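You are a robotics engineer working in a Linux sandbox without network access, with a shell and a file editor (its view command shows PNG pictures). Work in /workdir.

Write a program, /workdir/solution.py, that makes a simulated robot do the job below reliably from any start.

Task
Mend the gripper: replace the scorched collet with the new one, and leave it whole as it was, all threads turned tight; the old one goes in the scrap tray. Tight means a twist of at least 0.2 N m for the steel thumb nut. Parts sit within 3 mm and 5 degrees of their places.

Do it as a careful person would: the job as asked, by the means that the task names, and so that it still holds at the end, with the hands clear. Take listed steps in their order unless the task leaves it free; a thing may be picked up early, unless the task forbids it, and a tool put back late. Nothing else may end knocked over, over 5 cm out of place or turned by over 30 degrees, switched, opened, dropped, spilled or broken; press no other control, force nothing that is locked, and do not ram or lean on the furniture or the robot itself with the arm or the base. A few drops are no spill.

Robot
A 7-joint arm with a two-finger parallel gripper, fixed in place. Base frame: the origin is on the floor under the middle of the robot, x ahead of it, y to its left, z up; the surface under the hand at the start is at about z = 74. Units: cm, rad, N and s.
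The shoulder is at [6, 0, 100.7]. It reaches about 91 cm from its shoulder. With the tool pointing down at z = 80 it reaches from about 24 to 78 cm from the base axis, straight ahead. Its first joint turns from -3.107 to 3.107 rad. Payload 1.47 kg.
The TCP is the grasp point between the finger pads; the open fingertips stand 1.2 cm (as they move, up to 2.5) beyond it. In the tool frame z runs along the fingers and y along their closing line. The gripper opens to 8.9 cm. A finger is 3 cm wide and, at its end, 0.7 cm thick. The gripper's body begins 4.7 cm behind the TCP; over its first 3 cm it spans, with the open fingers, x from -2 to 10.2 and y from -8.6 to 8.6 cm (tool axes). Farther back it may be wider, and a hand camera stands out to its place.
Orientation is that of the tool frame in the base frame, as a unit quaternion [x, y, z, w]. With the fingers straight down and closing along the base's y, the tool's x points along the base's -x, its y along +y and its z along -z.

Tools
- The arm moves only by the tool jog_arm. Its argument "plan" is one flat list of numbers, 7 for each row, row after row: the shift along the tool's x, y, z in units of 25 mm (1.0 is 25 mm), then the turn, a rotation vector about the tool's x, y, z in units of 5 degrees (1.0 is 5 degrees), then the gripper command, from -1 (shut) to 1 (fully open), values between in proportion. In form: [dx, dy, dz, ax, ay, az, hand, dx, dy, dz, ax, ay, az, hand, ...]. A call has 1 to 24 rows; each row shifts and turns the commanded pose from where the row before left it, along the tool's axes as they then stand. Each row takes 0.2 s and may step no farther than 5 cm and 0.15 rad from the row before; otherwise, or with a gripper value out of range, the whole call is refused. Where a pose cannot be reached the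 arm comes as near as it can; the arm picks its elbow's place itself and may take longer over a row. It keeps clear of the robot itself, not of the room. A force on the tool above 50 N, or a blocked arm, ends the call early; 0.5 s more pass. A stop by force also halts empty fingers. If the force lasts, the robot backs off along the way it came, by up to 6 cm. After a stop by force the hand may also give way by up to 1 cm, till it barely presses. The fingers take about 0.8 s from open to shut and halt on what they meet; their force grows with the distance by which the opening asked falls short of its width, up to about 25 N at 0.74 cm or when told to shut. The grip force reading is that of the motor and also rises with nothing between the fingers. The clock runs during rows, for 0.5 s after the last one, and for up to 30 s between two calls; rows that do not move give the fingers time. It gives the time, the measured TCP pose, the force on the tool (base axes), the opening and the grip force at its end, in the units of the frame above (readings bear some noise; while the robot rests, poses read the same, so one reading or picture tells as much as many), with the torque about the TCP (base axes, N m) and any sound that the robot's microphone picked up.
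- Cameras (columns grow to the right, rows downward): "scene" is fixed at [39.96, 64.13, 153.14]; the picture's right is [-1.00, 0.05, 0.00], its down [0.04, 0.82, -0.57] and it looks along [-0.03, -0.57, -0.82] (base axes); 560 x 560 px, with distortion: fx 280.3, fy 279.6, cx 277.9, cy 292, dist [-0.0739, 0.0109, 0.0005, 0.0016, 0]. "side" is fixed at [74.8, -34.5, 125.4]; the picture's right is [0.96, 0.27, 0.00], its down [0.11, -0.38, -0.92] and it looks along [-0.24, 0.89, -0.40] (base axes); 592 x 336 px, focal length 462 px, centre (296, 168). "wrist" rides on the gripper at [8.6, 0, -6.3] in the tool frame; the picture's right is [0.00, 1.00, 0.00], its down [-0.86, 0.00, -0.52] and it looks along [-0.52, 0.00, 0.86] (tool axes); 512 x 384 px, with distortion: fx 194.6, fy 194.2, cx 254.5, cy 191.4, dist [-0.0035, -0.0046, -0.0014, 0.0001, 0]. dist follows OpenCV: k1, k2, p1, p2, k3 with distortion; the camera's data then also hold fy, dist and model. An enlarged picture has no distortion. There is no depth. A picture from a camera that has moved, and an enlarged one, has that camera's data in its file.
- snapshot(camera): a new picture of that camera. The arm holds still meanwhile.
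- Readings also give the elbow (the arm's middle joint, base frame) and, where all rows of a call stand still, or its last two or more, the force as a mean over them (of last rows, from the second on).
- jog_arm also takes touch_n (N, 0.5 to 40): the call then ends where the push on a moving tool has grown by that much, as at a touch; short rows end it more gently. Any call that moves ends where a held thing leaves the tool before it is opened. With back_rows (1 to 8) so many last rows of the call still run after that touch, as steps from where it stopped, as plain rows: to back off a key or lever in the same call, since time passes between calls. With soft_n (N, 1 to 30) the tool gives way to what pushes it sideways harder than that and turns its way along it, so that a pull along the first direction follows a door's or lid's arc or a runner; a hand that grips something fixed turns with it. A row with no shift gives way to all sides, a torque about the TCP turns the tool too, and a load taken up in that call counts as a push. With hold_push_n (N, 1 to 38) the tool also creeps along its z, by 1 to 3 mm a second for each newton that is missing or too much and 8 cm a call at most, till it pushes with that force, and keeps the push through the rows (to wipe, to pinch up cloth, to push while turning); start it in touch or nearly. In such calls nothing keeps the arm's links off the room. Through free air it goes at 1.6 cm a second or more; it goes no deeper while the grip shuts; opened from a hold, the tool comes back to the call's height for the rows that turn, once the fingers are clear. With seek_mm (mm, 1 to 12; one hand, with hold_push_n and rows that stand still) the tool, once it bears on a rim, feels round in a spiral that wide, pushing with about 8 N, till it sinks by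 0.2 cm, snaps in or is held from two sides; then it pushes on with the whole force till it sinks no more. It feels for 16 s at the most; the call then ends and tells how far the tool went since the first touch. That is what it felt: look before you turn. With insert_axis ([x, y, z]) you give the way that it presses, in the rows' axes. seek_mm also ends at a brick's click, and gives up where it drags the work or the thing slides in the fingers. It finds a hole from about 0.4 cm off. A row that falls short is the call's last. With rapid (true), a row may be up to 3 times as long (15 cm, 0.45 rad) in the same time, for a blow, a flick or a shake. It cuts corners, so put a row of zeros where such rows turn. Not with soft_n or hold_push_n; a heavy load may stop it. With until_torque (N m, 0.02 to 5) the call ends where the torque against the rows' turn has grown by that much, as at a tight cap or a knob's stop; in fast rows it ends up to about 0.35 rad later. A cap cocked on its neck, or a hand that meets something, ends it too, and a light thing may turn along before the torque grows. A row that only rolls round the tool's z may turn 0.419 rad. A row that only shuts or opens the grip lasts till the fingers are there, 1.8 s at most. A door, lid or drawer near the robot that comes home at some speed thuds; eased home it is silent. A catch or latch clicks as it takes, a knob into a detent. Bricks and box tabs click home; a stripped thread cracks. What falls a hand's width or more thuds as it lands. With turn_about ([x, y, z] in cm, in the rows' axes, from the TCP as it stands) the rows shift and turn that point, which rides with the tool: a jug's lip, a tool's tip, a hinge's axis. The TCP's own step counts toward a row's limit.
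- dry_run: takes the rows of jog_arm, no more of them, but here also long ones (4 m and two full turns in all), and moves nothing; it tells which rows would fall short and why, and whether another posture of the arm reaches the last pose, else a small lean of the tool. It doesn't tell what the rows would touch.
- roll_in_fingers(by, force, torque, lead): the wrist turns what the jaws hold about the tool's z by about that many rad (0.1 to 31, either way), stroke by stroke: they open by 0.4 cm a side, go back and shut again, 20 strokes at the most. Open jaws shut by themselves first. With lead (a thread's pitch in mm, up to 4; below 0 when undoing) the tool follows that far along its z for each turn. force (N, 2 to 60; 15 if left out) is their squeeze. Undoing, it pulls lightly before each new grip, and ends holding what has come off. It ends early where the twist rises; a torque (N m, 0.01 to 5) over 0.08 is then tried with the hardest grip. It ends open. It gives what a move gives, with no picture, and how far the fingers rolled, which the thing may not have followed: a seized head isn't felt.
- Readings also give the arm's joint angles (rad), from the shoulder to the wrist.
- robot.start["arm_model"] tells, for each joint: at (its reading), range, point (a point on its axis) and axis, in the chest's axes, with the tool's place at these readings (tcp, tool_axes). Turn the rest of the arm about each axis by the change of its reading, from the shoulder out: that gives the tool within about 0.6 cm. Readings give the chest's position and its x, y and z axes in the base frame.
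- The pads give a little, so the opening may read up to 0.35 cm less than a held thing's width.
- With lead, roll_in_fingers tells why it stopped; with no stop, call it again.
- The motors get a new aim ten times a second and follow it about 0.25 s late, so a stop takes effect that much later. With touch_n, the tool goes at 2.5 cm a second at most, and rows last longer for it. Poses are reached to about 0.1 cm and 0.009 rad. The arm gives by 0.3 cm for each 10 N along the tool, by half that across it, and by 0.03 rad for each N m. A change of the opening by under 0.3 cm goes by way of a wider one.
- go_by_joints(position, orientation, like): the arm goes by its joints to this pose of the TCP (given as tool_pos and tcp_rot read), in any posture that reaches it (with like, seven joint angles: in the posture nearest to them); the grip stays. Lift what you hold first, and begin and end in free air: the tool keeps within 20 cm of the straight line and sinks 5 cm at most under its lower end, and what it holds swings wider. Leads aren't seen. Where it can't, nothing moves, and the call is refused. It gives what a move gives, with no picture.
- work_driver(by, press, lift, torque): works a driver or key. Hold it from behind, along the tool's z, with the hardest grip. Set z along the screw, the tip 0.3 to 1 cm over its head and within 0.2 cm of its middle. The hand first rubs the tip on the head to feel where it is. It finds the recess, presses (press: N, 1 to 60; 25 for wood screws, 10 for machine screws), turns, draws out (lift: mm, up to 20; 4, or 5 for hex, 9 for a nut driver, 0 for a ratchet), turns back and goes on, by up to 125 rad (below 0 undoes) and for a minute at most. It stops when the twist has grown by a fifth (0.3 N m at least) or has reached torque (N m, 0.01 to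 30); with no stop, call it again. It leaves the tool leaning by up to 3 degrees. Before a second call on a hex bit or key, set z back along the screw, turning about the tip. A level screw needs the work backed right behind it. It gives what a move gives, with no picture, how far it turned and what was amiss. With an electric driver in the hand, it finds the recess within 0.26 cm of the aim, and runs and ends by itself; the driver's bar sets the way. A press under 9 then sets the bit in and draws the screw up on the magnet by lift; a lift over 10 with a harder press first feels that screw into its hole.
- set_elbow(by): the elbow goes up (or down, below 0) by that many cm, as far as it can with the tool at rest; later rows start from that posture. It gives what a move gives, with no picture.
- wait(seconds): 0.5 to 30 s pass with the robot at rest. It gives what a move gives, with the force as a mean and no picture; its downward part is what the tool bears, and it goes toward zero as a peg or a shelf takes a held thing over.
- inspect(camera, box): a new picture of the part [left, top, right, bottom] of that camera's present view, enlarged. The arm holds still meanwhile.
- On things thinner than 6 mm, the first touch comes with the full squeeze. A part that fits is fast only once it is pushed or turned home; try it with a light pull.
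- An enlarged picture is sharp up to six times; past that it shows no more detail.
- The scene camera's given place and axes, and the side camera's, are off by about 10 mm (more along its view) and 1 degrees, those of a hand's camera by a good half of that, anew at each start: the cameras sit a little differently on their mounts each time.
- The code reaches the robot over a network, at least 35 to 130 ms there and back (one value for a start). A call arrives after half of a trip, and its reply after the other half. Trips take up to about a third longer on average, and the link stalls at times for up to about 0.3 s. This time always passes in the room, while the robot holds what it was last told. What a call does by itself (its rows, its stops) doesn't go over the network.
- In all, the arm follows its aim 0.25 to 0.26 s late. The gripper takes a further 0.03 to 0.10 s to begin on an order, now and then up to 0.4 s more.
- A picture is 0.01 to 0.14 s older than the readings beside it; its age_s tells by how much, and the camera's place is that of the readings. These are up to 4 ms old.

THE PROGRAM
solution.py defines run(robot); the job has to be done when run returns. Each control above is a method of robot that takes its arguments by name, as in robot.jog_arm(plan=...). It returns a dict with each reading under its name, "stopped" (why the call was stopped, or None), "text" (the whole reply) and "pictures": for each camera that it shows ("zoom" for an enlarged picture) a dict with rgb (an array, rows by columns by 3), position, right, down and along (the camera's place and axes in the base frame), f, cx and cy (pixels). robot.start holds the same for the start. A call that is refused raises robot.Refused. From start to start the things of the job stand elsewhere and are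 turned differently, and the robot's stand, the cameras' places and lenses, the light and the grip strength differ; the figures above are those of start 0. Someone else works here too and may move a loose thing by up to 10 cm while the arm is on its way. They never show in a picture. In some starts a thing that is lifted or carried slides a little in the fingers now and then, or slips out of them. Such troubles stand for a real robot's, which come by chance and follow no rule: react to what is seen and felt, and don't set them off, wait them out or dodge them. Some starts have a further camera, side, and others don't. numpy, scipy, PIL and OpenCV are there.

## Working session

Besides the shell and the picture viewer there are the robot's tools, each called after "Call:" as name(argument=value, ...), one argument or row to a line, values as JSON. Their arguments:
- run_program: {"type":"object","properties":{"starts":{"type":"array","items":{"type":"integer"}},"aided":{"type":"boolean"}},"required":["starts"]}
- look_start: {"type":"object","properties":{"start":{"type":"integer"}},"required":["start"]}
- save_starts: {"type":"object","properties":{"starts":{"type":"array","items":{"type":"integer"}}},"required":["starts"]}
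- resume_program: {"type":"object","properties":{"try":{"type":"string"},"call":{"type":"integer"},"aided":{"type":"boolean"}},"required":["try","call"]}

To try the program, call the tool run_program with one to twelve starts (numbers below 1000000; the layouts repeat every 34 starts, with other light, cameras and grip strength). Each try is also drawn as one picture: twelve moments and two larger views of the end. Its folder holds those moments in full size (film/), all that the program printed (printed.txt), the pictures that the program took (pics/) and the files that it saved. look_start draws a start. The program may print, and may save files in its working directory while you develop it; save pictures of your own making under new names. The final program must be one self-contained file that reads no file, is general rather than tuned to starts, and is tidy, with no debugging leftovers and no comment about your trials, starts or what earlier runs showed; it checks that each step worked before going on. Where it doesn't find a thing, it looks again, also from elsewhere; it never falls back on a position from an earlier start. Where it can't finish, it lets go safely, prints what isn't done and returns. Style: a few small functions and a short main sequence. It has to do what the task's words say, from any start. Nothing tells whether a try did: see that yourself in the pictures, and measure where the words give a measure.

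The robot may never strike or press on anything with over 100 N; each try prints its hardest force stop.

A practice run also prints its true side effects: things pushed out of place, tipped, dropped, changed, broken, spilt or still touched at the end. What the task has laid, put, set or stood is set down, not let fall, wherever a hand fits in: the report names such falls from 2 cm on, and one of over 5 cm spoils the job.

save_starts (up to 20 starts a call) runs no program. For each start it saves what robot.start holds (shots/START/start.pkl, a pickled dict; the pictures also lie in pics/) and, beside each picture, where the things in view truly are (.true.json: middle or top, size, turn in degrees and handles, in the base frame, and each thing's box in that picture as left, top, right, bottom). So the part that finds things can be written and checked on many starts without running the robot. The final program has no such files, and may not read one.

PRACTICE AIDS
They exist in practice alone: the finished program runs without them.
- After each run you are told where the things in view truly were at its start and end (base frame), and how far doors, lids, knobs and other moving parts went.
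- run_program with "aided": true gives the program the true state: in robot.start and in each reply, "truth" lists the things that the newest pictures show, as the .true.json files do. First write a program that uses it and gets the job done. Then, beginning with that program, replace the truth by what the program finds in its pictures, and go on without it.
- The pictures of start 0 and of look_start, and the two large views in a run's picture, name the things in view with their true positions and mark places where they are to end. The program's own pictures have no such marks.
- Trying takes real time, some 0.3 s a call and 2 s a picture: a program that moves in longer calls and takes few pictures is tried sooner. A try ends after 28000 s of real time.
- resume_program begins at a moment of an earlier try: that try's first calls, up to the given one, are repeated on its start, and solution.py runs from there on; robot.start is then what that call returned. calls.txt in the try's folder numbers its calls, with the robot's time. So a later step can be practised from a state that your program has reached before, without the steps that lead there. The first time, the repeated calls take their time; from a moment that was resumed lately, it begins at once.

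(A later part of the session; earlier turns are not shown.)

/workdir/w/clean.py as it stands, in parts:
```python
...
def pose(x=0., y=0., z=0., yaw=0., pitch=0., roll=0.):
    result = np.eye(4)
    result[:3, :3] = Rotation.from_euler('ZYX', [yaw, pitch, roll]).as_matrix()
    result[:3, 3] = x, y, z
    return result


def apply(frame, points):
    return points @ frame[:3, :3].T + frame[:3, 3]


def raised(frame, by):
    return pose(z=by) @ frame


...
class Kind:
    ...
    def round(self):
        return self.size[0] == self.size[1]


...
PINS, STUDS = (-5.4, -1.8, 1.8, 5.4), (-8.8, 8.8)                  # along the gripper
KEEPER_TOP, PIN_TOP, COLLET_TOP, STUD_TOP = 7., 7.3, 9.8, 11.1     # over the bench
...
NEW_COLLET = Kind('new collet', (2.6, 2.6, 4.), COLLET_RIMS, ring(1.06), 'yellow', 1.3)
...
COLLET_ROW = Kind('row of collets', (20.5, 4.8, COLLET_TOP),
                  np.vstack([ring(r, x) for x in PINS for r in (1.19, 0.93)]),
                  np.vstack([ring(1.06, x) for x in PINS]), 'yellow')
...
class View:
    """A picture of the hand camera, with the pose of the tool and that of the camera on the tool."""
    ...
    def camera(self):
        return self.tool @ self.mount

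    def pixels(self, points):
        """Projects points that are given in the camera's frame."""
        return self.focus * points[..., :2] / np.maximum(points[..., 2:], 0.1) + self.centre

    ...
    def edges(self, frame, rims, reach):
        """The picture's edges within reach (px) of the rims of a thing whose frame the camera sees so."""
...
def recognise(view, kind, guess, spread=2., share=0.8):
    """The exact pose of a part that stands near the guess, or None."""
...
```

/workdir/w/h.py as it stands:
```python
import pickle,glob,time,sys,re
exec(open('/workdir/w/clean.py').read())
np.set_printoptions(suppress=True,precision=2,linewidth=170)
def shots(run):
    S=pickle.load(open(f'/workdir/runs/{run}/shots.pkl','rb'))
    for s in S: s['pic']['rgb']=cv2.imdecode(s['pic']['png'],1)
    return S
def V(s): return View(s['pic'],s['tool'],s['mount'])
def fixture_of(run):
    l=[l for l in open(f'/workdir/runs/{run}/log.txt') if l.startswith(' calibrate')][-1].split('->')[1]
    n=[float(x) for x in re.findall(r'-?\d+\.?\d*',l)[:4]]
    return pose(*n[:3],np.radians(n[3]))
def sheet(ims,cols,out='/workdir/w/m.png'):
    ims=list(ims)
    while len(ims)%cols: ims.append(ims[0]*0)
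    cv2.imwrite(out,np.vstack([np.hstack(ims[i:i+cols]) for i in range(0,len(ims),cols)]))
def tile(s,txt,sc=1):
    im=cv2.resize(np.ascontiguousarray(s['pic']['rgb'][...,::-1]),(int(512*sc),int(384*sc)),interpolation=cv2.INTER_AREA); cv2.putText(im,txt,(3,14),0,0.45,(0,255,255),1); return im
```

```bash
cd /workdir; grep -B8 -A14 'RAISED Missed' runs/014_start9/log.txt | cut -c1-250 | head -40; grep -h 'RAISED' runs/014_start*/log.txt | sort | uniq -c
```

```text
     . 173.8 [70.2  22.28 87.38][-118.6   -0.2    0. ] F [0.2, -0.3, -0.5] Tz 0.02 w 4.14 0.0 q3 -0.766 q7 2.14 ez 113.9 
     . 175.2 [70.16 22.3  87.39][-118.4   -0.2   -0.1] F [-1.0, 0.7, 0.0] Tz 0.0 w 2.63 27.2 q3 -0.764 q7 2.138 ez 113.9 
     . 178.2 [70.15 22.43 87.47][156.8  -0.1   0.1] F [0.1, 2.9, 0.3] Tz 0.03 w 2.56 28.1 q3 0.037 q7 -2.388 ez 115.89 
     . 180.4 [70.17 22.25 88.32][156.7  -0.2   0.4] F [0.5, 0.6, -0.7] Tz -0.01 w 2.56 28.6 q3 0.037 q7 -2.386 ez 116.19 
     . 182.2 [70.25 22.3  90.04][156.7  -0.2   0.4] F [-0.4, 0.7, -0.4] Tz 0.03 w 2.56 27.2 q3 0.038 q7 -2.386 ez 116.21 
   feel 90.0 0.4 -> True z 90.04 (0.0s)
 SET_DOWN 182.2 [39.28 35.77 75.48][47.1  0.   0. ]
     . 184.7 [54.08 32.35 90.05][100.1  -0.3  -0.4] F [-1.2, 1.7, -1.0] Tz 0.0 w 0.0 14.4 q3 -0.094 q7 -1.189 ez 125.54 {'stopped': 'stopped in row 10: the held thing left the tool; the commanded pose is now the measured one', 'stopped in row 10': 't
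 SET_DOWN RAISED Missed('the fingers are empty')
RECOVER 184.7 thumb nut the fingers are empty
     . 186.2 [54.34 32.   89.99][100.   -0.   -0.4] F [-0.7, -0.1, 0.2] Tz -0.02 w 4.04 0.0 q3 -0.098 q7 -1.189 ez 125.48 
     . 187.2 [54.35 32.   89.99][100.   -0.   -0.4] F [0.6, -0.3, -0.2] Tz 0.03 w 4.04 0.1 q3 -0.098 q7 -1.189 ez 125.48 
   feel 90.0 0.5 -> True z 89.99 (0.0s)
 TAKE 187.2 thumb nut
 FIND 187.2 thumb nut
     . 190.6 [47.48 27.74 91.02][ 33.8 -30.9   0.1] F [0.2, 0.4, -1.0] Tz -0.04 w 4.04 0.1 q3 -0.052 q7 0.01 ez 130.21 
   shot 16 [201, 118, 310, 200]
   candidates thumb nut [54.11 32.22 75.48][-118.3    0.     0. ] 2.0 0.1 -> [] (0.0s)
  recognise thumb nut [54.11 32.22 75.48][-118.3    0.     0. ] -> None truth [] (0.0s)
     . 192.0 [47.48 27.74 91.03][ 33.8 -30.9   0.1] F [-0.1, 0.0, 0.3] Tz 0.03 w 4.04 0.1 q3 -0.052 q7 0.01 ez 130.21 
   shot 17 [79, 27, 431, 291]
   candidates thumb nut [54.11 32.22 75.48][-118.3    0.     0. ] 16 -> ['[68.93 26.63 75.48][-118.3    0.     0. ]'] (0.4s)
     . 194.3 [40.98 31.83 90.95][ 42.4 -30.8  -0. ] F [1.1, 0.8, -0.4] Tz 0.0 w 4.04 0.1 q3 0.017 q7 -0.007 ez 130.7 
      5  FIND RAISED Trouble("the spacer can't be found")
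      1  FIND RAISED Trouble("the thumb nut can't be found")
      1  SET_DOWN RAISED Missed('the fingers are empty')
      1  TAKE RAISED Missed('the new collet is no longer there')
      5  TAKE RAISED Trouble("the spacer can't be found")
      1  TAKE RAISED Trouble("the thumb nut can't be found")
      5 CARRY RAISED Trouble("the spacer can't be found")
      1 CARRY RAISED Trouble("the thumb nut can't be found")
      5 PUT_TOGETHER RAISED Trouble("the spacer can't be found")
      1 TAKE_APART RAISED Trouble("the thumb nut can't be found")
```

```bash
cd /workdir; grep -h -E 'calibrate|^  (recognise (new|keeper)|measure)|settle.*\] ->|RELEASE.* 8[13]\.' runs/014_start{2,4,6,8}/log.txt | cut -c1-190; cat >> w/h.py <<'E'
def overlay(s,kind,place,txt='',sc=1):
    v=V(s); im=np.ascontiguousarray(s['pic']['rgb'][...,::-1])
    for p in v.pixels(apply(inv(v.camera)@place,kind.rims[:,0])): cv2.circle(im,(int(p[0]*16),int(p[1]*16)),14,(0,0,255),-1,cv2.LINE_AA,4)
    im=cv2.resize(im,(int(512*sc),int(384*sc)),interpolation=cv2.INTER_AREA); cv2.putText(im,txt,(3,14),0,0.45,(0,255,255),1); return im
E
cat > w/t11.py <<'E'
exec(open('/workdir/w/h.py').read())
S=shots('014_start1')
p=recognise(V(S[15]),NEW_COLLET,S[15]['place']); q=recognise(V(S[16]),NEW_COLLET,p,.5,.5)
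r=recognise(V(S[21]),SPACER,S[21]['place'],2,.5)
sheet([overlay(S[15],NEW_COLLET,p),overlay(S[16],NEW_COLLET,p,'hover pose'),overlay(S[16],NEW_COLLET,q,'fit'),overlay(S[21],SPACER,r),tile(S[17],''),tile(S[20],'')],3)
E
python3 w/t11.py
```

```text
 calibrate [63.97 29.25 74.  ][-45.4  -0.   -0. ] -> [64.   28.64 74.04][-45.1  -0.   -0. ] truth [] (2.2s)
  recognise new collet [81.81 22.81 78.04][-45.1  -0.   -0. ] -> [81.7  22.76 78.04][-45.1  -0.   -0. ] ERR [ 0.   -0.04  0.04] yaw -35.0 tilt 0 (0.0s)
  recognise new collet [81.7  22.76 78.04][-45.1   0.    0. ] -> [81.73 22.8  78.04][-45.1   0.    0. ] ERR [ 0.03 -0.    0.04] yaw -35.0 tilt 0 (0.0s)
  recognise new collet [81.73 22.8  78.04][-45.1   0.    0. ] 0.5 0.5 -> [81.73 22.78 78.03][-45.1   0.    0. ] ERR [ 0.03 -0.02  0.03] yaw -35.0 tilt 0 (0.0s)
  recognise new collet [46.48 22.4  78.04][29.  0.  0.] -> [46.55 22.42 78.03][29.  0.  0.] ERR [0.05 0.02 0.03] yaw -78.0 tilt 0 (0.0s)
  recognise new collet [46.55 22.42 78.03][29.  0.  0.] 0.5 0.5 -> [46.57 22.44 78.01][29.  0.  0.] ERR [0.07 0.04 0.01] yaw -78.0 tilt 0 (0.0s)
  measure new collet [62.56 30.   90.29][-44.9  -0.    0.5] -> moved [-0.02 -0.   -0.  ][-0. -0. -0.] ERR [ 0.06  0.02 -0.01] yaw -152.0 tilt 1 (0.5s)
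   settle [62.73 29.92 85.43][-45.1   0.    0. ] -> off [ 0.02 -0.01  0.02] (0.0s)
 RELEASE 549.8 [62.73 29.92 83.84][-45.1  -0.   -0. ]
  recognise keeper plate [67.33 -5.96 74.84][-45.1   0.    0. ] -> [67.34 -5.98 74.83][-45.   0.   0.] truth [] (0.2s)
  recognise keeper plate [67.34 -5.98 74.83][-45.   0.   0.] 0.5 0.5 -> [67.34 -5.93 74.8 ][-44.9   0.    0. ] truth [] (0.2s)
  measure keeper plate [64.05 28.62 88.46][-45.   -0.1   0.3] -> moved [-0.06  0.02 -0.  ][0.1 0.  0. ] truth [] (1.6s)
   settle [63.89 28.73 87.96][-45.2  -0.   -0. ] -> off [ 0.03 -0.   -0.  ] (0.0s)
 RELEASE 595.4 [64.   28.64 81.04][-45.1  -0.   -0. ]
 calibrate [60.6  32.73 74.  ][-45.4  -0.   -0. ] -> [60.47 32.17 74.  ][-45.1  -0.   -0. ] truth [] (2.1s)
  recognise new collet [63.7  14.91 78.  ][-45.1  -0.   -0. ] -> [63.62 14.84 78.  ][-45.1  -0.   -0. ] ERR [ 0.02 -0.06 -0.  ] yaw 13.0 tilt 0 (0.0s)
  recognise new collet [63.62 14.84 78.  ][-45.1   0.    0. ] -> [63.62 14.84 78.  ][-45.1   0.    0. ] ERR [ 0.02 -0.06 -0.  ] yaw 13.0 tilt 0 (0.0s)
  recognise new collet [63.62 14.84 78.  ][-45.1   0.    0. ] 0.5 0.5 -> [63.56 14.81 77.99][-45.1   0.    0. ] ERR [-0.04 -0.09 -0.01] yaw 13.0 tilt 0 (0.0s)
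  measure new collet [59.23 33.39 90.3 ][-45.    0.    0.1] -> moved [-0.02 -0.01  0.  ][ 0.  0. -0.] ERR [-0.09 -0.   -0.  ] yaw -46.0 tilt 0 (0.4s)
   settle [59.23 33.42 85.33][-45.1  -0.    0. ] -> off [ 0.04  0.01 -0.02] (0.0s)
 RELEASE 498.0 [59.2  33.44 83.8 ][-45.1  -0.   -0. ]
  recognise keeper plate [67.59 -5.28 74.8 ][-45.1   0.    0. ] -> [67.6  -5.29 74.79][-44.8   0.    0. ] truth [] (0.2s)
  recognise keeper plate [67.6  -5.29 74.79][-44.8   0.    0. ] 0.5 0.5 -> [67.56 -5.23 74.8 ][-44.9   0.    0. ] truth [] (0.2s)
  measure keeper plate [60.5  32.34 88.34][-45.1   0.1   0.1] -> moved [-0.05  0.   -0.  ][-0.1  0.   0. ] truth [] (1.5s)
   settle [60.63 32.   87.75][-45.  -0.  -0.] -> off [-0.01  0.03  0.02] (0.0s)
 RELEASE 538.9 [60.47 32.17 81.  ][-45.1  -0.   -0. ]
 calibrate [57.01 43.57 74.  ][-45.4  -0.   -0. ] -> [56.92 42.77 74.  ][-45.  -0.  -0.] truth [] (2.9s)
  recognise new collet [63.49 47.37 78.  ][-45.  -0.  -0.] -> [63.46 47.31 78.  ][-45.  -0.  -0.] ERR [-0.04  0.01 -0.  ] yaw -4.0 tilt 0 (0.0s)
  recognise new collet [63.46 47.31 78.  ][-45.   0.   0.] -> [63.44 47.31 78.  ][-45.   0.   0.] ERR [-0.06  0.01 -0.  ] yaw -4.0 tilt 0 (0.0s)
  recognise new collet [63.44 47.31 78.  ][-45.   0.   0.] 0.5 0.5 -> [63.48 47.26 77.99][-45.   0.   0.] ERR [-0.02 -0.04 -0.01] yaw -4.0 tilt 0 (0.0s)
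  recognise new collet [51.17 10.21 78.  ][12.8  0.   0. ] -> [51.2  10.26 78.  ][12.8  0.   0. ] ERR [ 0.    0.06 -0.  ] yaw -31.0 tilt 0 (0.0s)
  recognise new collet [51.2  10.26 78.  ][12.8  0.   0. ] 0.5 0.5 -> [51.16 10.17 78.  ][12.8  0.   0. ] ERR [-0.04 -0.03 -0.  ] yaw -31.0 tilt 0 (0.0s)
  measure new collet [55.45 44.18 90.14][-44.7   0.3   0. ] -> moved [-0.03 -0.04  0.  ][-0.  0. -0.] ERR [-0.11  0.07 -0.06] yaw -89.0 tilt 0 (0.4s)
   settle [55.72 44.03 85.54][-45.  -0.   0.] -> off [-0.    0.01  0.01] (0.0s)
 RELEASE 546.2 [55.64 44.05 83.8 ][-45.  -0.  -0.]
  recognise keeper plate [67.62  4.4  74.8 ][-45.   0.   0.] -> None truth [] (0.2s)
  recognise keeper plate [67.62  4.4  74.8 ][-44.2   0.    0. ] -> None truth [] (0.2s)
  recognise keeper plate [70.02  1.99 74.8 ][-45.6   0.    0. ] -> None truth [] (0.2s)
  recognise keeper plate [67.53  4.45 74.8 ][-44.2  -0.   -0. ] -> None truth [] (0.2s)
  recognise keeper plate [64.99  7.   74.8 ][-45.6  -0.   -0. ] -> None truth [] (0.2s)
  recognise keeper plate [67.53  4.45 74.8 ][-44.2  -0.   -0. ] -> None truth [] (0.2s)
  recognise keeper plate [70.08  2.19 74.8 ][-44.2  -0.   -0. ] -> None truth [] (0.2s)
  recognise keeper plate [64.99  7.   74.8 ][-45.6  -0.   -0. ] -> None truth [] (0.2s)
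  recognise keeper plate [67.11  4.87 74.8 ][-45.6  -0.   -0. ] -> [67.63  4.4  74.8 ][-44.6  -0.   -0. ] truth [] (0.2s)
  recognise keeper plate [67.63  4.4  74.8 ][-44.6   0.    0. ] 0.5 0.5 -> [67.55  4.39 74.78][-44.6   0.    0. ] truth [] (0.2s)
  measure keeper plate [56.64 42.87 88.65][-44.7   0.3   0.1] -> moved [-0.02 -0.03 -0.  ][-0.1  0.   0. ] truth [] (1.7s)
   settle [57.04 42.69 87.95][-44.9  -0.   -0. ] -> off [-0.02 -0.01  0.02] (0.0s)
 RELEASE 643.2 [56.92 42.77 81.  ][-45.  -0.  -0.]
 calibrate [ 60.4 -29.6  74. ][-88.3  -0.    0. ] -> [ 60.5  -29.96  74.  ][-89.9  -0.    0. ] truth [] (2.4s)
  recognise new collet [ 68.02 -37.85  78.  ][-89.9  -0.    0. ] -> [ 68.06 -37.85  78.  ][-89.9  -0.    0. ] ERR [-0.04 -0.05 -0.  ] yaw 137.0 tilt 0 (0.0s)
  recognise new collet [ 68.06 -37.85  78.  ][-89.9   0.    0. ] -> [ 68.06 -37.86  78.  ][-89.9   0.    0. ] ERR [-0.04 -0.06 -0.  ] yaw 137.0 tilt 0 (0.0s)
  recognise new collet [ 68.06 -37.86  78.  ][-89.9   0.    0. ] 0.5 0.5 -> [ 68.04 -37.85  77.99][-89.9   0.    0. ] ERR [-0.06 -0.05 -0.01] yaw 137.0 tilt 0 (0.0s)
  recognise new collet [ 43.53 -32.05  78.  ][-40.5   0.    0. ] -> [ 43.5 -32.1  78. ][-40.5   0.    0. ] ERR [-0.1  0.  -0. ] yaw 127.0 tilt 0 (0.0s)
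  recognise new collet [ 43.5 -32.1  78. ][-40.5   0.    0. ] 0.5 0.5 -> None truth [([48.7, -38.4, 76.0], 124.0, 0)] (0.0s)
  recognise new collet [ 43.5 -32.1  78. ][-40.5   0.    0. ] -> None truth [([48.7, -38.4, 76.0], 124.0, 0)] (0.0s)
  recognise new collet [ 48.76 -38.42  78.  ][-40.5   0.    0. ] -> [ 48.63 -38.37  78.  ][-40.5   0.    0. ] ERR [-0.07  0.03 -0.  ] yaw 124.0 tilt 0 (0.0s)
  recognise new collet [ 48.63 -38.37  78.  ][-40.5   0.    0. ] 0.5 0.5 -> [ 48.63 -38.41  77.99][-40.5   0.    0. ] ERR [-0.07 -0.01 -0.01] yaw 124.0 tilt 0 (0.0s)
  measure new collet [ 60.46 -28.33  90.17][-90.   -0.3   0. ] -> moved [-0.01 -0.03  0.  ][-0.  0. -0.] ERR [-0.07  0.07 -0.03] yaw 76.0 tilt 0 (0.4s)
   settle [ 60.53 -28.09  85.4 ][-89.9  -0.    0. ] -> off [ 0.04 -0.02 -0.02] (0.0s)
 RELEASE 585.0 [ 60.5  -28.16  83.8 ][-89.9  -0.    0. ]
  recognise keeper plate [ 37.97 -16.96  74.8 ][-89.9   0.    0. ] -> [ 37.95 -16.99  74.79][-90.   0.   0.] truth [] (0.2s)
  recognise keeper plate [ 37.95 -16.99  74.79][-90.   0.   0.] 0.5 0.5 -> [ 37.92 -16.97  74.8 ][-90.   0.   0.] truth [] (0.2s)
  measure keeper plate [ 60.62 -29.87  88.15][-89.8   0.2   0.1] -> moved [-0.02 -0.02  0.  ][ 0.1  0.  -0. ] truth [] (1.5s)
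   settle [ 60.52 -30.07  87.86][-89.9  -0.    0. ] -> off [-0.04  0.08 -0.08] (0.0s)
 RELEASE 628.1 [ 60.5  -29.96  81.  ][-89.9  -0.    0. ]
```

View /workdir/w/m.png

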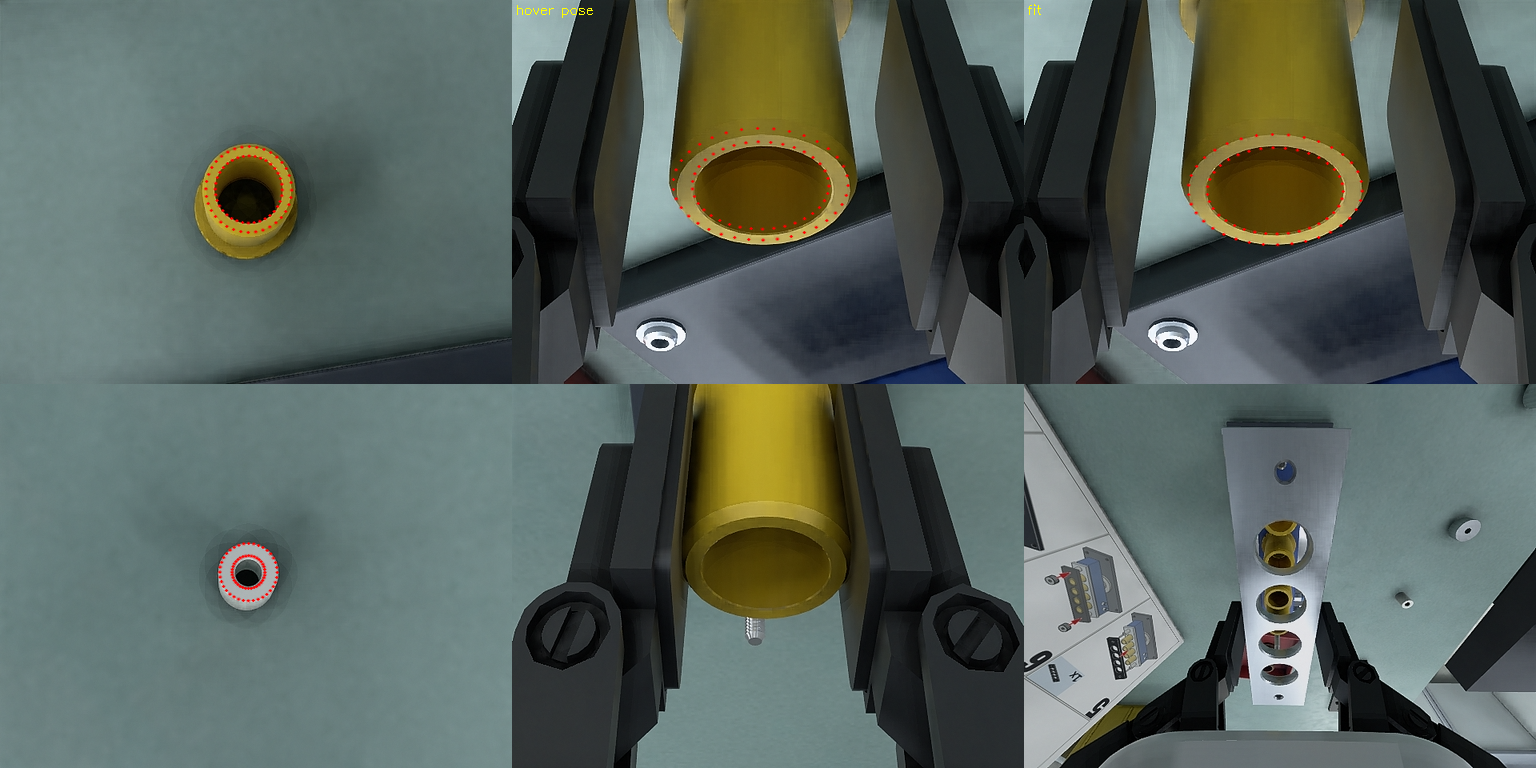

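```bash
cd /workdir; cat > w/t12.py <<'E'
exec(open('/workdir/w/h.py').read())
from scipy.optimize import least_squares
rims=np.vstack([COLLET_ROW.rims]+[NUT.rims+[[x,0,NUT.size[2]],[0,0,0]] for x in STUDS])
for k in (1,2,4,6,8,9):
    run=f'014_start{k}'; S=shots(run); top=raised(fixture_of(run),COLLET_TOP); M=S[8]['mount']
    vs=[View(s['pic'],s['tool'],M) for s in S[1:8]]
    E=[v.edges(inv(v.camera)@top,rims,2) for v in vs]
    def res(x,mask):
        x=x*mask; out=[]
        r=rims[:,0]+rims[:,1]*np.repeat(x[[11,12]*4+[13,14]*2],36)[:,None]; r[288:,2]+=x[15]
        for v,(e,a,w) in zip(vs,E):
            p=apply(inv(v.camera@pose(*x[:6]))@top@pose(*x[6:10]),r); q=p[:,:2]/p[:,2:]
            q=q*(1+x[10]+x[16]*(q**2).sum(1,keepdims=True))*[1,1+x[17]]
            out.append(((v.focus*q+v.centre-e)*a).sum(1)*np.sqrt(w))
        return np.r_[np.concatenate(out),x*.01]
    for name,mask in (('base',[1]*10+[0]*8),('f',[1]*11+[0]*7),('geo',[1]*10+[0]+[1]*5+[0,0]),('f+geo',[1]*16+[0,0]),('all',[1]*18)):
        o=least_squares(res,np.zeros(18),args=(np.array(mask),),loss='cauchy',f_scale=.5); x=o.x*mask
        # effect on in-hand x
        def hand(x):
            p=apply(inv(M@pose(*x[:6])),np.array([0,0,.5])); q=p[:2]/p[2]; return q*(1+x[10]+x[16]*(q@q))*[1,1+x[17]]
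        J=(apply(inv(M),np.array([.01,0,.5])));J=(J[1]/J[2]-hand(x*0)[1])/.01
        print(k,name,'cost %.0f'%o.cost,'dx %.3f'%(-(hand(x)-hand(x*0))[1]/J),np.round(x,3).tolist())
E
python3 w/t12.py
```

```text
1 base cost 191 dx -0.001 [-0.003, 0.002, -0.0, 0.0, 0.0, 0.0, -0.0, -0.002, 0.002, -0.0, 0.0, 0.0, 0.0, 0.0, 0.0, 0.0, 0.0, 0.0]
1 f cost 191 dx 0.004 [0.0, 0.008, 0.05, 0.0, -0.0, 0.0, -0.0, -0.003, 0.008, -0.0, -0.003, 0.0, 0.0, 0.0, 0.0, 0.0, 0.0, 0.0]
1 geo cost 162 dx -0.004 [-0.011, 0.002, -0.004, -0.0, 0.0, 0.0, -0.002, -0.005, 0.006, -0.0, 0.0, 0.014, -0.012, 0.017, 0.015, -0.007, 0.0, 0.0]
1 f+geo cost 162 dx -0.001 [-0.01, 0.005, 0.023, 0.0, 0.0, 0.0, -0.002, -0.005, 0.009, -0.0, -0.002, 0.014, -0.012, 0.016, 0.015, -0.007, 0.0, 0.0]
1 all cost 161 dx 0.000 [-0.008, -0.004, 0.015, -0.0, 0.0, -0.0, -0.003, -0.006, 0.012, -0.0, -0.0, 0.014, -0.013, 0.016, 0.016, -0.005, -0.001, -0.001]
2 base cost 211 dx 0.001 [0.005, -0.002, -0.0, -0.0, -0.0, -0.0, -0.001, 0.002, -0.001, -0.0, 0.0, 0.0, 0.0, 0.0, 0.0, 0.0, 0.0, 0.0]
2 f cost 211 dx -0.004 [0.002, -0.006, -0.032, -0.0, -0.0, -0.0, -0.001, 0.003, -0.005, -0.0, 0.002, 0.0, 0.0, 0.0, 0.0, 0.0, 0.0, 0.0]
2 geo cost 168 dx -0.006 [0.015, 0.0, -0.006, -0.0, -0.001, -0.0, -0.003, 0.001, 0.01, -0.0, -0.0, 0.017, -0.015, 0.016, 0.016, -0.025, 0.0, 0.0]
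2 f+geo cost 167 dx -0.015 [0.01, -0.007, -0.062, -0.0, -0.001, -0.0, -0.003, 0.001, 0.004, -0.0, 0.003, 0.017, -0.016, 0.016, 0.016, -0.025, 0.0, 0.0]
2 all cost 167 dx -0.008 [0.011, -0.01, -0.053, -0.0, -0.001, -0.0, -0.003, 0.002, 0.002, -0.0, 0.003, 0.017, -0.015, 0.016, 0.016, -0.024, -0.0, 0.001]
4 base cost 169 dx -0.000 [-0.006, 0.001, 0.0, 0.0, 0.0, 0.0, 0.001, -0.005, 0.004, 0.001, 0.0, 0.0, 0.0, 0.0, 0.0, 0.0, 0.0, 0.0]
4 f cost 169 dx -0.001 [-0.007, 0.0, -0.006, 0.0, 0.0, 0.0, 0.001, -0.004, 0.003, 0.001, 0.0, 0.0, 0.0, 0.0, 0.0, 0.0, 0.0, 0.0]
4 geo cost 126 dx -0.000 [-0.006, -0.001, -0.001, -0.0, 0.0, -0.0, -0.001, -0.006, 0.007, 0.001, -0.0, 0.015, -0.013, 0.018, 0.016, -0.012, 0.0, 0.0]
4 f+geo cost 126 dx -0.004 [-0.007, -0.002, -0.02, -0.0, 0.0, -0.0, -0.001, -0.006, 0.005, 0.001, 0.001, 0.015, -0.013, 0.018, 0.016, -0.012, 0.0, 0.0]
4 all cost 125 dx -0.005 [-0.008, -0.008, -0.028, -0.0, 0.0, -0.0, -0.001, -0.006, 0.009, 0.001, 0.002, 0.015, -0.013, 0.017, 0.017, -0.016, -0.001, -0.001]
6 base cost 193 dx 0.000 [0.003, -0.0, -0.0, -0.0, -0.0, -0.0, -0.004, 0.001, 0.002, 0.0, 0.0, 0.0, 0.0, 0.0, 0.0, 0.0, 0.0, 0.0]
6 f cost 192 dx 0.003 [0.004, 0.003, 0.026, -0.0, -0.0, 0.0, -0.004, 0.001, 0.005, 0.0, -0.002, 0.0, 0.0, 0.0, 0.0, 0.0, 0.0, 0.0]
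6 geo cost 137 dx -0.003 [-0.005, -0.002, -0.006, -0.0, 0.0, -0.0, -0.006, -0.001, 0.008, 0.0, 0.0, 0.018, -0.016, 0.02, 0.018, -0.013, 0.0, 0.0]
6 f+geo cost 137 dx 0.001 [-0.004, 0.002, 0.021, -0.0, 0.0, 0.0, -0.006, -0.001, 0.011, 0.0, -0.002, 0.018, -0.016, 0.02, 0.018, -0.013, 0.0, 0.0]
6 all cost 136 dx 0.013 [-0.005, -0.01, 0.028, -0.0, 0.0, -0.001, -0.006, -0.002, 0.011, 0.0, -0.002, 0.018, -0.016, 0.02, 0.018, -0.013, -0.002, 0.0]
8 base cost 434 dx 0.094 [-0.092, -0.068, 0.033, -0.0, 0.006, -0.002, -0.013, -0.015, 0.013, 0.0, 0.0, 0.0, 0.0, 0.0, 0.0, 0.0, 0.0, 0.0]
8 f cost 433 dx 0.062 [-0.138, -0.068, -0.12, -0.0, 0.008, -0.001, -0.015, -0.012, -0.009, 0.001, 0.009, 0.0, 0.0, 0.0, 0.0, 0.0, 0.0, 0.0]
8 geo cost 415 dx 0.047 [-0.082, -0.0, 0.058, 0.0, 0.004, 0.001, -0.008, 0.001, 0.025, 0.0, -0.0, -0.052, 0.062, -0.0, 0.01, -0.051, 0.0, 0.0]
8 f+geo cost 414 dx -0.010 [-0.146, 0.006, -0.17, 0.0, 0.007, 0.001, -0.01, 0.002, 0.002, 0.001, 0.013, -0.052, 0.061, 0.003, 0.009, -0.048, 0.0, 0.0]
8 all cost 402 dx 0.252 [-0.033, -0.254, -0.06, -0.003, 0.002, -0.01, -0.003, 0.007, -0.078, 0.003, 0.014, -0.042, 0.052, 0.003, 0.012, 0.031, -0.018, 0.003]
9 base cost 404 dx 0.016 [-0.006, -0.017, 0.008, 0.0, 0.0, -0.001, 0.009, 0.0, -0.015, 0.0, 0.0, 0.0, 0.0, 0.0, 0.0, 0.0, 0.0, 0.0]
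9 f cost 404 dx 0.016 [-0.009, -0.027, -0.042, -0.0, 0.0, -0.001, 0.008, 0.002, -0.024, 0.001, 0.003, 0.0, 0.0, 0.0, 0.0, 0.0, 0.0, 0.0]
9 geo cost 170 dx -0.002 [-0.005, -0.016, -0.021, -0.002, 0.001, -0.001, -0.009, -0.006, 0.039, 0.002, 0.0, 0.054, -0.049, 0.045, 0.024, -0.037, 0.0, 0.0]
9 f+geo cost 170 dx 0.003 [-0.001, -0.013, 0.019, -0.002, 0.001, -0.001, -0.009, -0.006, 0.043, 0.002, -0.002, 0.054, -0.049, 0.045, 0.024, -0.037, 0.0, 0.0]
9 all cost 169 dx 0.038 [0.001, -0.042, 0.049, -0.002, 0.001, -0.002, -0.009, -0.006, 0.04, 0.002, -0.004, 0.054, -0.049, 0.045, 0.024, -0.032, -0.003, 0.001]
```

```bash
cd /workdir && cat mk.sh && wc -l src/* && cat src/a_geo.py src/b_see.py
```

```text
#!/bin/sh
cd /workdir; cat src/a_geo.py src/b_see.py src/c_arm.py src/d_site.py src/e_job.py > w/clean.py
if [ "$1" = clean ]; then cp w/clean.py solution.py; else cat w/clean.py w/dev.py $1 > solution.py; fi
python3 -c "exec(open('/workdir/solution.py').read())"; wc -l w/clean.py
  129 src/a_geo.py
  171 src/b_see.py
  145 src/c_arm.py
   78 src/d_site.py
  286 src/e_job.py
  809 total
"""Replaces the scorched collet of a cell gripper. Lengths are in cm, angles in rad.

Poses are 4x4 matrices in the base frame. A part's frame lies in the middle of its top face, z up, x along it.
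"""
from contextlib import suppress
from dataclasses import dataclass
from itertools import product

import cv2
import numpy as np
from numpy.linalg import inv, norm
from scipy.spatial.transform import Rotation


class Trouble(Exception):
    """A step can't be done."""


class Missed(Trouble):
    """A part isn't in the fingers as it should be, and has to be taken anew."""


# ---------------------------------------------------------------- geometry

def pose(x=0., y=0., z=0., yaw=0., pitch=0., roll=0.):
    result = np.eye(4)
    result[:3, :3] = Rotation.from_euler('ZYX', [yaw, pitch, roll]).as_matrix()
    result[:3, 3] = x, y, z
    return result


def apply(frame, points):
    return points @ frame[:3, :3].T + frame[:3, 3]


def raised(frame, by):
    return pose(z=by) @ frame


def at_height(frame, z):
    return raised(frame, z - frame[2, 3])


def turned_to(frame, yaw):
    """A level frame at the same point."""
    return pose(*frame[:3, 3], yaw)


def heading(frame):
    return np.arctan2(frame[1, 0], frame[0, 0])


def apart(a, b):
    """The distance between two poses, seen from above."""
    return norm(a[:2, 3] - b[:2, 3])


def wrap(angle):
    return (angle + np.pi) % (2 * np.pi) - np.pi


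def gap(points, top, size):
    """How far points are beside or above a box."""
    x, y, z = apply(inv(top), points).T
    return np.max([abs(x) - size[0] / 2, abs(y) - size[1] / 2, z], 0)


def ring(radius, x=0., z=0., hole=False):
    """A round rim, as rows of (point, outward normal)."""
    angles = np.linspace(0, 2 * np.pi, 36, endpoint=False)
    out = np.c_[np.cos(angles), np.sin(angles), 0 * angles]
    return np.stack([out * radius + [x, 0, z], -out if hole else out], 1)


def oblong(length, width, x=0., step=0.4):
    """A rectangular rim, as rows of (point, outward normal)."""
    rows = []
    for side in (-1, 1):
        rows += [[(x + s, side * width / 2, 0), (0, side, 0)] for s in np.arange((step - length) / 2, length / 2, step)]
        rows += [[(x + side * length / 2, s, 0), (side, 0, 0)] for s in np.arange((step - width) / 2, width / 2, step)]
    return np.array(rows)


# ---------------------------------------------------------------- the things of the job

@dataclass
class Kind:
    name: str
    size: tuple          # length, width, height
    rims: np.ndarray     # edges of the top face
    face: np.ndarray     # points on the top face
    colour: str
    grip: float = 0.     # height of the fingertips over the foot when it is gripped
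    wall: float = 0.     # depth of the side walls that can't be told from the top face

    @property
    def round(self):
        return self.size[0] == self.size[1]


@dataclass(eq=False)
class Part:
    kind: Kind
    place: np.ndarray           # where it was last seen or put
    home: np.ndarray = None     # its place in the gripper that is mended
    spot: np.ndarray = None     # where it may wait on the bench


BENCH = 74.
PINS, STUDS = (-5.4, -1.8, 1.8, 5.4), (-8.8, 8.8)                  # along the gripper
KEEPER_TOP, PIN_TOP, COLLET_TOP, STUD_TOP = 7., 7.3, 9.8, 11.1     # over the bench
LEAD, THREAD = 0.1, 0.6                                            # a nut's travel in one turn, and in all
TRAY_FLOOR = 0.4
TIGHT = 0.3                                                        # N m, with a margin over the 0.2 asked for
PLATE_RIMS = np.vstack([oblong(20.5, 4.8)] + [ring(1.5, x, hole=True) for x in PINS])
COLLET_RIMS = np.vstack([ring(1.19), ring(0.93, hole=True)])
NUT_RIMS = np.vstack([ring(1.32), ring(0.34, hole=True)])

NUT = Kind('thumb nut', (2.7, 2.7, 1.45), NUT_RIMS, ring(0.85), 'light', 0.15)
SPACER = Kind('spacer', (1.6, 1.6, 2.), np.vstack([ring(0.76), ring(0.435, hole=True)]), ring(0.6), 'light', 0.3)
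STRIPPER = Kind('stripper plate', (20.5, 4.8, 0.8), PLATE_RIMS, oblong(16, 3.9), 'dark', 0.1, 0.8)
KEEPER = Kind('keeper plate', (20.5, 4.8, 0.8), PLATE_RIMS, oblong(16, 3.9), 'light', 0.1, 0.8)
NEW_COLLET = Kind('new collet', (2.6, 2.6, 4.), COLLET_RIMS, ring(1.06), 'yellow', 1.3)
OLD_COLLET = Kind('scorched collet', (2.6, 2.6, 4.), COLLET_RIMS, ring(1.06), 'dark', 1.3)
TRAY = Kind('scrap tray', (13., 10., 3.), oblong(13, 10), oblong(10, 7), 'red')
COLLET_ROW = Kind('row of collets', (20.5, 4.8, COLLET_TOP),
                  np.vstack([ring(r, x) for x in PINS for r in (1.19, 0.93)]),
                  np.vstack([ring(1.06, x) for x in PINS]), 'yellow')


# ---------------------------------------------------------------- seeing

class View:
    """A picture of the hand camera, with the pose of the tool and that of the camera on the tool."""

    def __init__(self, picture, tool, mount):
        self.image = cv2.GaussianBlur(picture['rgb'].astype(np.float32), (0, 0), 0.8)
        self.focus, self.centre = picture['f'], np.array([picture['cx'], picture['cy']])
        self.tool, self.mount = tool, mount
        shades = np.log(self.image[::8, ::8].reshape(-1, 3) + 8)
        green = shades[:, 1] - shades[:, 0]
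        self.bench = np.median(shades[green >= np.percentile(green, 60)], axis=0)

    @property
    def camera(self):
        return self.tool @ self.mount

    def pixels(self, points):
        """Projects points that are given in the camera's frame."""
        return self.focus * points[..., :2] / np.maximum(points[..., 2:], 0.1) + self.centre

    def sample(self, pixels):
        pixels = pixels.astype(np.float32)
        return cv2.remap(self.image, pixels[..., 0], pixels[..., 1], cv2.INTER_CUBIC, borderMode=cv2.BORDER_REPLICATE)

    def shades(self, pixels):
        """Log colours against the bench's."""
        return np.log(np.maximum(self.sample(pixels), 0) + 8) - self.bench

    def shows(self, pixels):
        return ((pixels > 2) & (pixels < np.array(self.image.shape[1::-1]) - 3)).all(-1)

    def flat(self, plane, cells, step):
        """The picture laid on a plane (rows go with y), and where it covers it."""
        x, y = np.meshgrid(*[np.arange(-n, n + 1) * step for n in cells])
        pixels = self.pixels(apply(inv(self.camera) @ plane, np.dstack([x, y, 0 * x])))
        return self.shades(pixels), self.shows(pixels)

    def edges(self, frame, rims, reach):
        """The picture's edges within reach (px) of the rims of a thing whose frame the camera sees so."""
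        points = apply(frame, rims[:, 0])
        at = self.pixels(points)
        along = self.pixels(points + 0.01 * np.cross(rims[:, 1], [0, 0, 1]) @ frame[:3, :3].T) - at
        across = along[:, ::-1] * [1, -1] / (norm(along, axis=1, keepdims=True) + 1e-12)
        steps = np.arange(-reach - 1, reach + 1.1, 0.5)
        profile = np.log(np.maximum(self.sample(at[:, None] + steps[:, None] * across[:, None]), 0) + 40)
        slope = norm(profile[:, 2:] - profile[:, :-2], axis=2)
        left, mid, right, steps = slope[:, :-2], slope[:, 1:-1], slope[:, 2:], steps[2:-2]
        merit = ((mid > left) & (mid >= right)) * np.sqrt(mid) * np.exp(-0.5 * (steps / reach) ** 2)
        best = np.arange(len(at)), merit.argmax(1)
        offset = steps[best[1]] + 0.25 * (left - right)[best] / np.minimum((left - 2 * mid + right)[best], -1e-6)
        weight = np.clip(mid[best] / 0.06, 0, 1) * (merit[best] > 0) * self.shows(at)
        return at + np.clip(offset, -reach, reach)[:, None] * across, across, weight


def colours(flat, covered):
    """The colour classes of a flat picture."""
    red, green, blue = np.moveaxis(flat, 2, 0)
    red, blue, light = red - green, blue - green, (red + green + blue) / 3
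    vivid = (blue < -0.3) | (red > 0.35)
    return {'bench': covered & (np.hypot(red, blue) < 0.05) & (abs(light) < 0.45),
            'yellow': (blue < -0.3) & (red < -blue) & (green > -0.8),
            'red': (red > 0.35) & (blue > -0.15),
            'dark': light < -0.3, 'light': ~vivid & (light > -0.4)}


def stencil(points, values, step):
    """A filter kernel that averages the values at these points."""
    cells = np.round(points / step).astype(int)
    half = abs(cells).max(0)
    kernel = np.zeros(2 * half[::-1] + 1, np.float32)
    np.add.at(kernel, (cells[:, 1] + half[1], cells[:, 0] + half[0]), values / len(points))
    return kernel


def match(view, kind, plane, spread, yaws=(0.,), step=0.1, coloured=True, count=4):
    """The places of a plane, within spread (x, y) of its middle, most like the kind's top face: (score, pose)."""
    inner = np.ceil(np.array(spread) / step).astype(int)
    margin = int(norm(kind.rims[:, 0], axis=1).max() / step) + 3
    flat, covered = view.flat(plane, inner + margin, step)
    if not covered.any():
        return []
    slope = cv2.Sobel(flat, -1, 1, 0) + 1j * cv2.Sobel(flat, -1, 0, 1)
    field = (slope ** 2).sum(2) / ((abs(slope) ** 2).sum(2) + 0.1) * covered
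    tint = (colours(flat, covered)[kind.colour] if coloured else covered).astype(np.float32)
    scores = []
    for yaw in yaws:
        rims, face = (apply(pose(yaw=yaw), rows) for rows in (kind.rims, kind.face[:, 0]))
        normal = (rims[:, 1, 0] + 1j * rims[:, 1, 1]) ** 2
        score = sum(cv2.filter2D(part(field), -1, stencil(rims[:, 0, :2], part(normal), step))
                    for part in (np.real, np.imag))
        score *= cv2.filter2D(tint, -1, stencil(face[:, :2], 1., step))
        scores.append(score[margin:-margin, margin:-margin])
    best, turn = np.max(scores, 0), np.argmax(scores, 0)
    found = []
    for _ in range(count):
        row, column = np.unravel_index(best.argmax(), best.shape)
        shift = (np.array([column, row]) - inner) * step
        found.append((best[row, column], plane @ pose(*shift, yaw=yaws[turn[row, column]])))
        cv2.circle(best, (int(column), int(row)), int(kind.size[1] / 2 / step), -1., -1)
    return found


def fit(views, rims, frames, spread, reaches, first=None):
    """The values x, each about within its spread, with which rims seen at frames(x) lie on the views' edges.

    The edges are first sought at the frames `first`, if given. Also gives the share of the rims that were seen.
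    """
    def project(values):
        return np.vstack([view.pixels(apply(frame, rims[:, 0])) for view, frame in zip(views, frames(values * spread))])

    x, unit = np.zeros(len(spread)), np.eye(len(spread))
    for reach in reaches:
        found = [view.edges(frame, rims, reach) for view, frame in zip(views, first or frames(x * spread))]
        (edge, across, weight), first = map(np.concatenate, zip(*found)), None
        at = project(x)
        miss = ((at - edge) * across).sum(1)
        slopes = np.stack([((project(x + 1e-3 * row) - at) * across).sum(1) * 1e3 for row in unit], 1)
        trust = weight
        for _ in range(8):
            change = -np.linalg.solve(slopes.T @ (slopes * trust[:, None]) + unit, slopes.T @ (trust * miss) + x)
            left = miss + slopes @ change
            trust = weight / (1 + (4 * left / reach) ** 2)
        x += change
    return x * spread, np.mean(weight * (abs(left) < 1))


def refine(view, kind, guess, spread):
    """Fits a part's pose, which may differ from the guess by the spread (x, y, z, yaw, pitch, roll)."""
    seen = inv(view.camera) @ guess
    rims = kind.rims.copy()
    rims[((inv(seen)[:3, 3] - rims[:, 0]) * rims[:, 1]).sum(1) > 0, 0, 2] -= kind.wall
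    x, share = fit([view], rims, lambda values: [seen @ pose(*values)], np.array(spread), (5, 3, 2, 2))
    return guess @ pose(*x), share


def tint(view, kind, place):
    """The share of a part's top face that has its colour."""
    pixels = view.pixels(apply(inv(view.camera) @ place, kind.face[None, :, 0]))
    return colours(view.shades(pixels), view.shows(pixels))[kind.colour].mean()


def candidates(view, kind, plane, spread, turn=np.pi / 2):
    """Places of a level plane, within spread of its middle, that look like the kind's top face; the likeliest first."""
    yaws = [0.] if kind.round else np.arange(-turn, turn, 0.5 / kind.size[0])
    found = match(view, kind, plane, (spread, spread), yaws, 0.1 if kind.round else 0.2, count=6 if kind.round else 2)
    return [place for score, place in found if score > 0.25]


def recognise(view, kind, guess, spread=2., share=0.8):
    """The exact pose of a part that stands near the guess, or None."""
    for place in candidates(view, kind, guess, spread, 0.1)[:2]:
        place, seen = refine(view, kind, place, [0.3, 0.3, 0.02, 0 if kind.round else 0.03, 0, 0])
        if seen > share:
            return place
    return None


def in_place(view, kind, place):
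    return refine(view, kind, place, [0.03, 0.03, 0.03, 0, 0, 0])[1] > 0.5


def measure(view, kind, guess):
    """The pose of a part between the fingers. Its depth in the picture is trusted only if it has slid."""
    planes = [guess @ pose(z=z, pitch=pitch) for z, pitch in product(np.linspace(-.8, .8, 5), np.linspace(-.2, .2, 5))]
    best = max((match(view, kind, plane, (1.2, 0.2), step=0.05 if kind.round else 0.1, coloured=False, count=1)[0]
                for plane in planes), key=lambda found: found[0])[1]
    free, seen = refine(view, kind, best, [0.3, 0.1, 0.3, 0.003, 0.1, 0.003])
    near, seen_near = refine(view, kind, guess, [0.05, 0.05, 0.002, 0.003, 0.001, 0.001])
    return free if seen > max(0.5, seen_near) and norm((free - guess)[:3, 3]) > 0.25 else near
```

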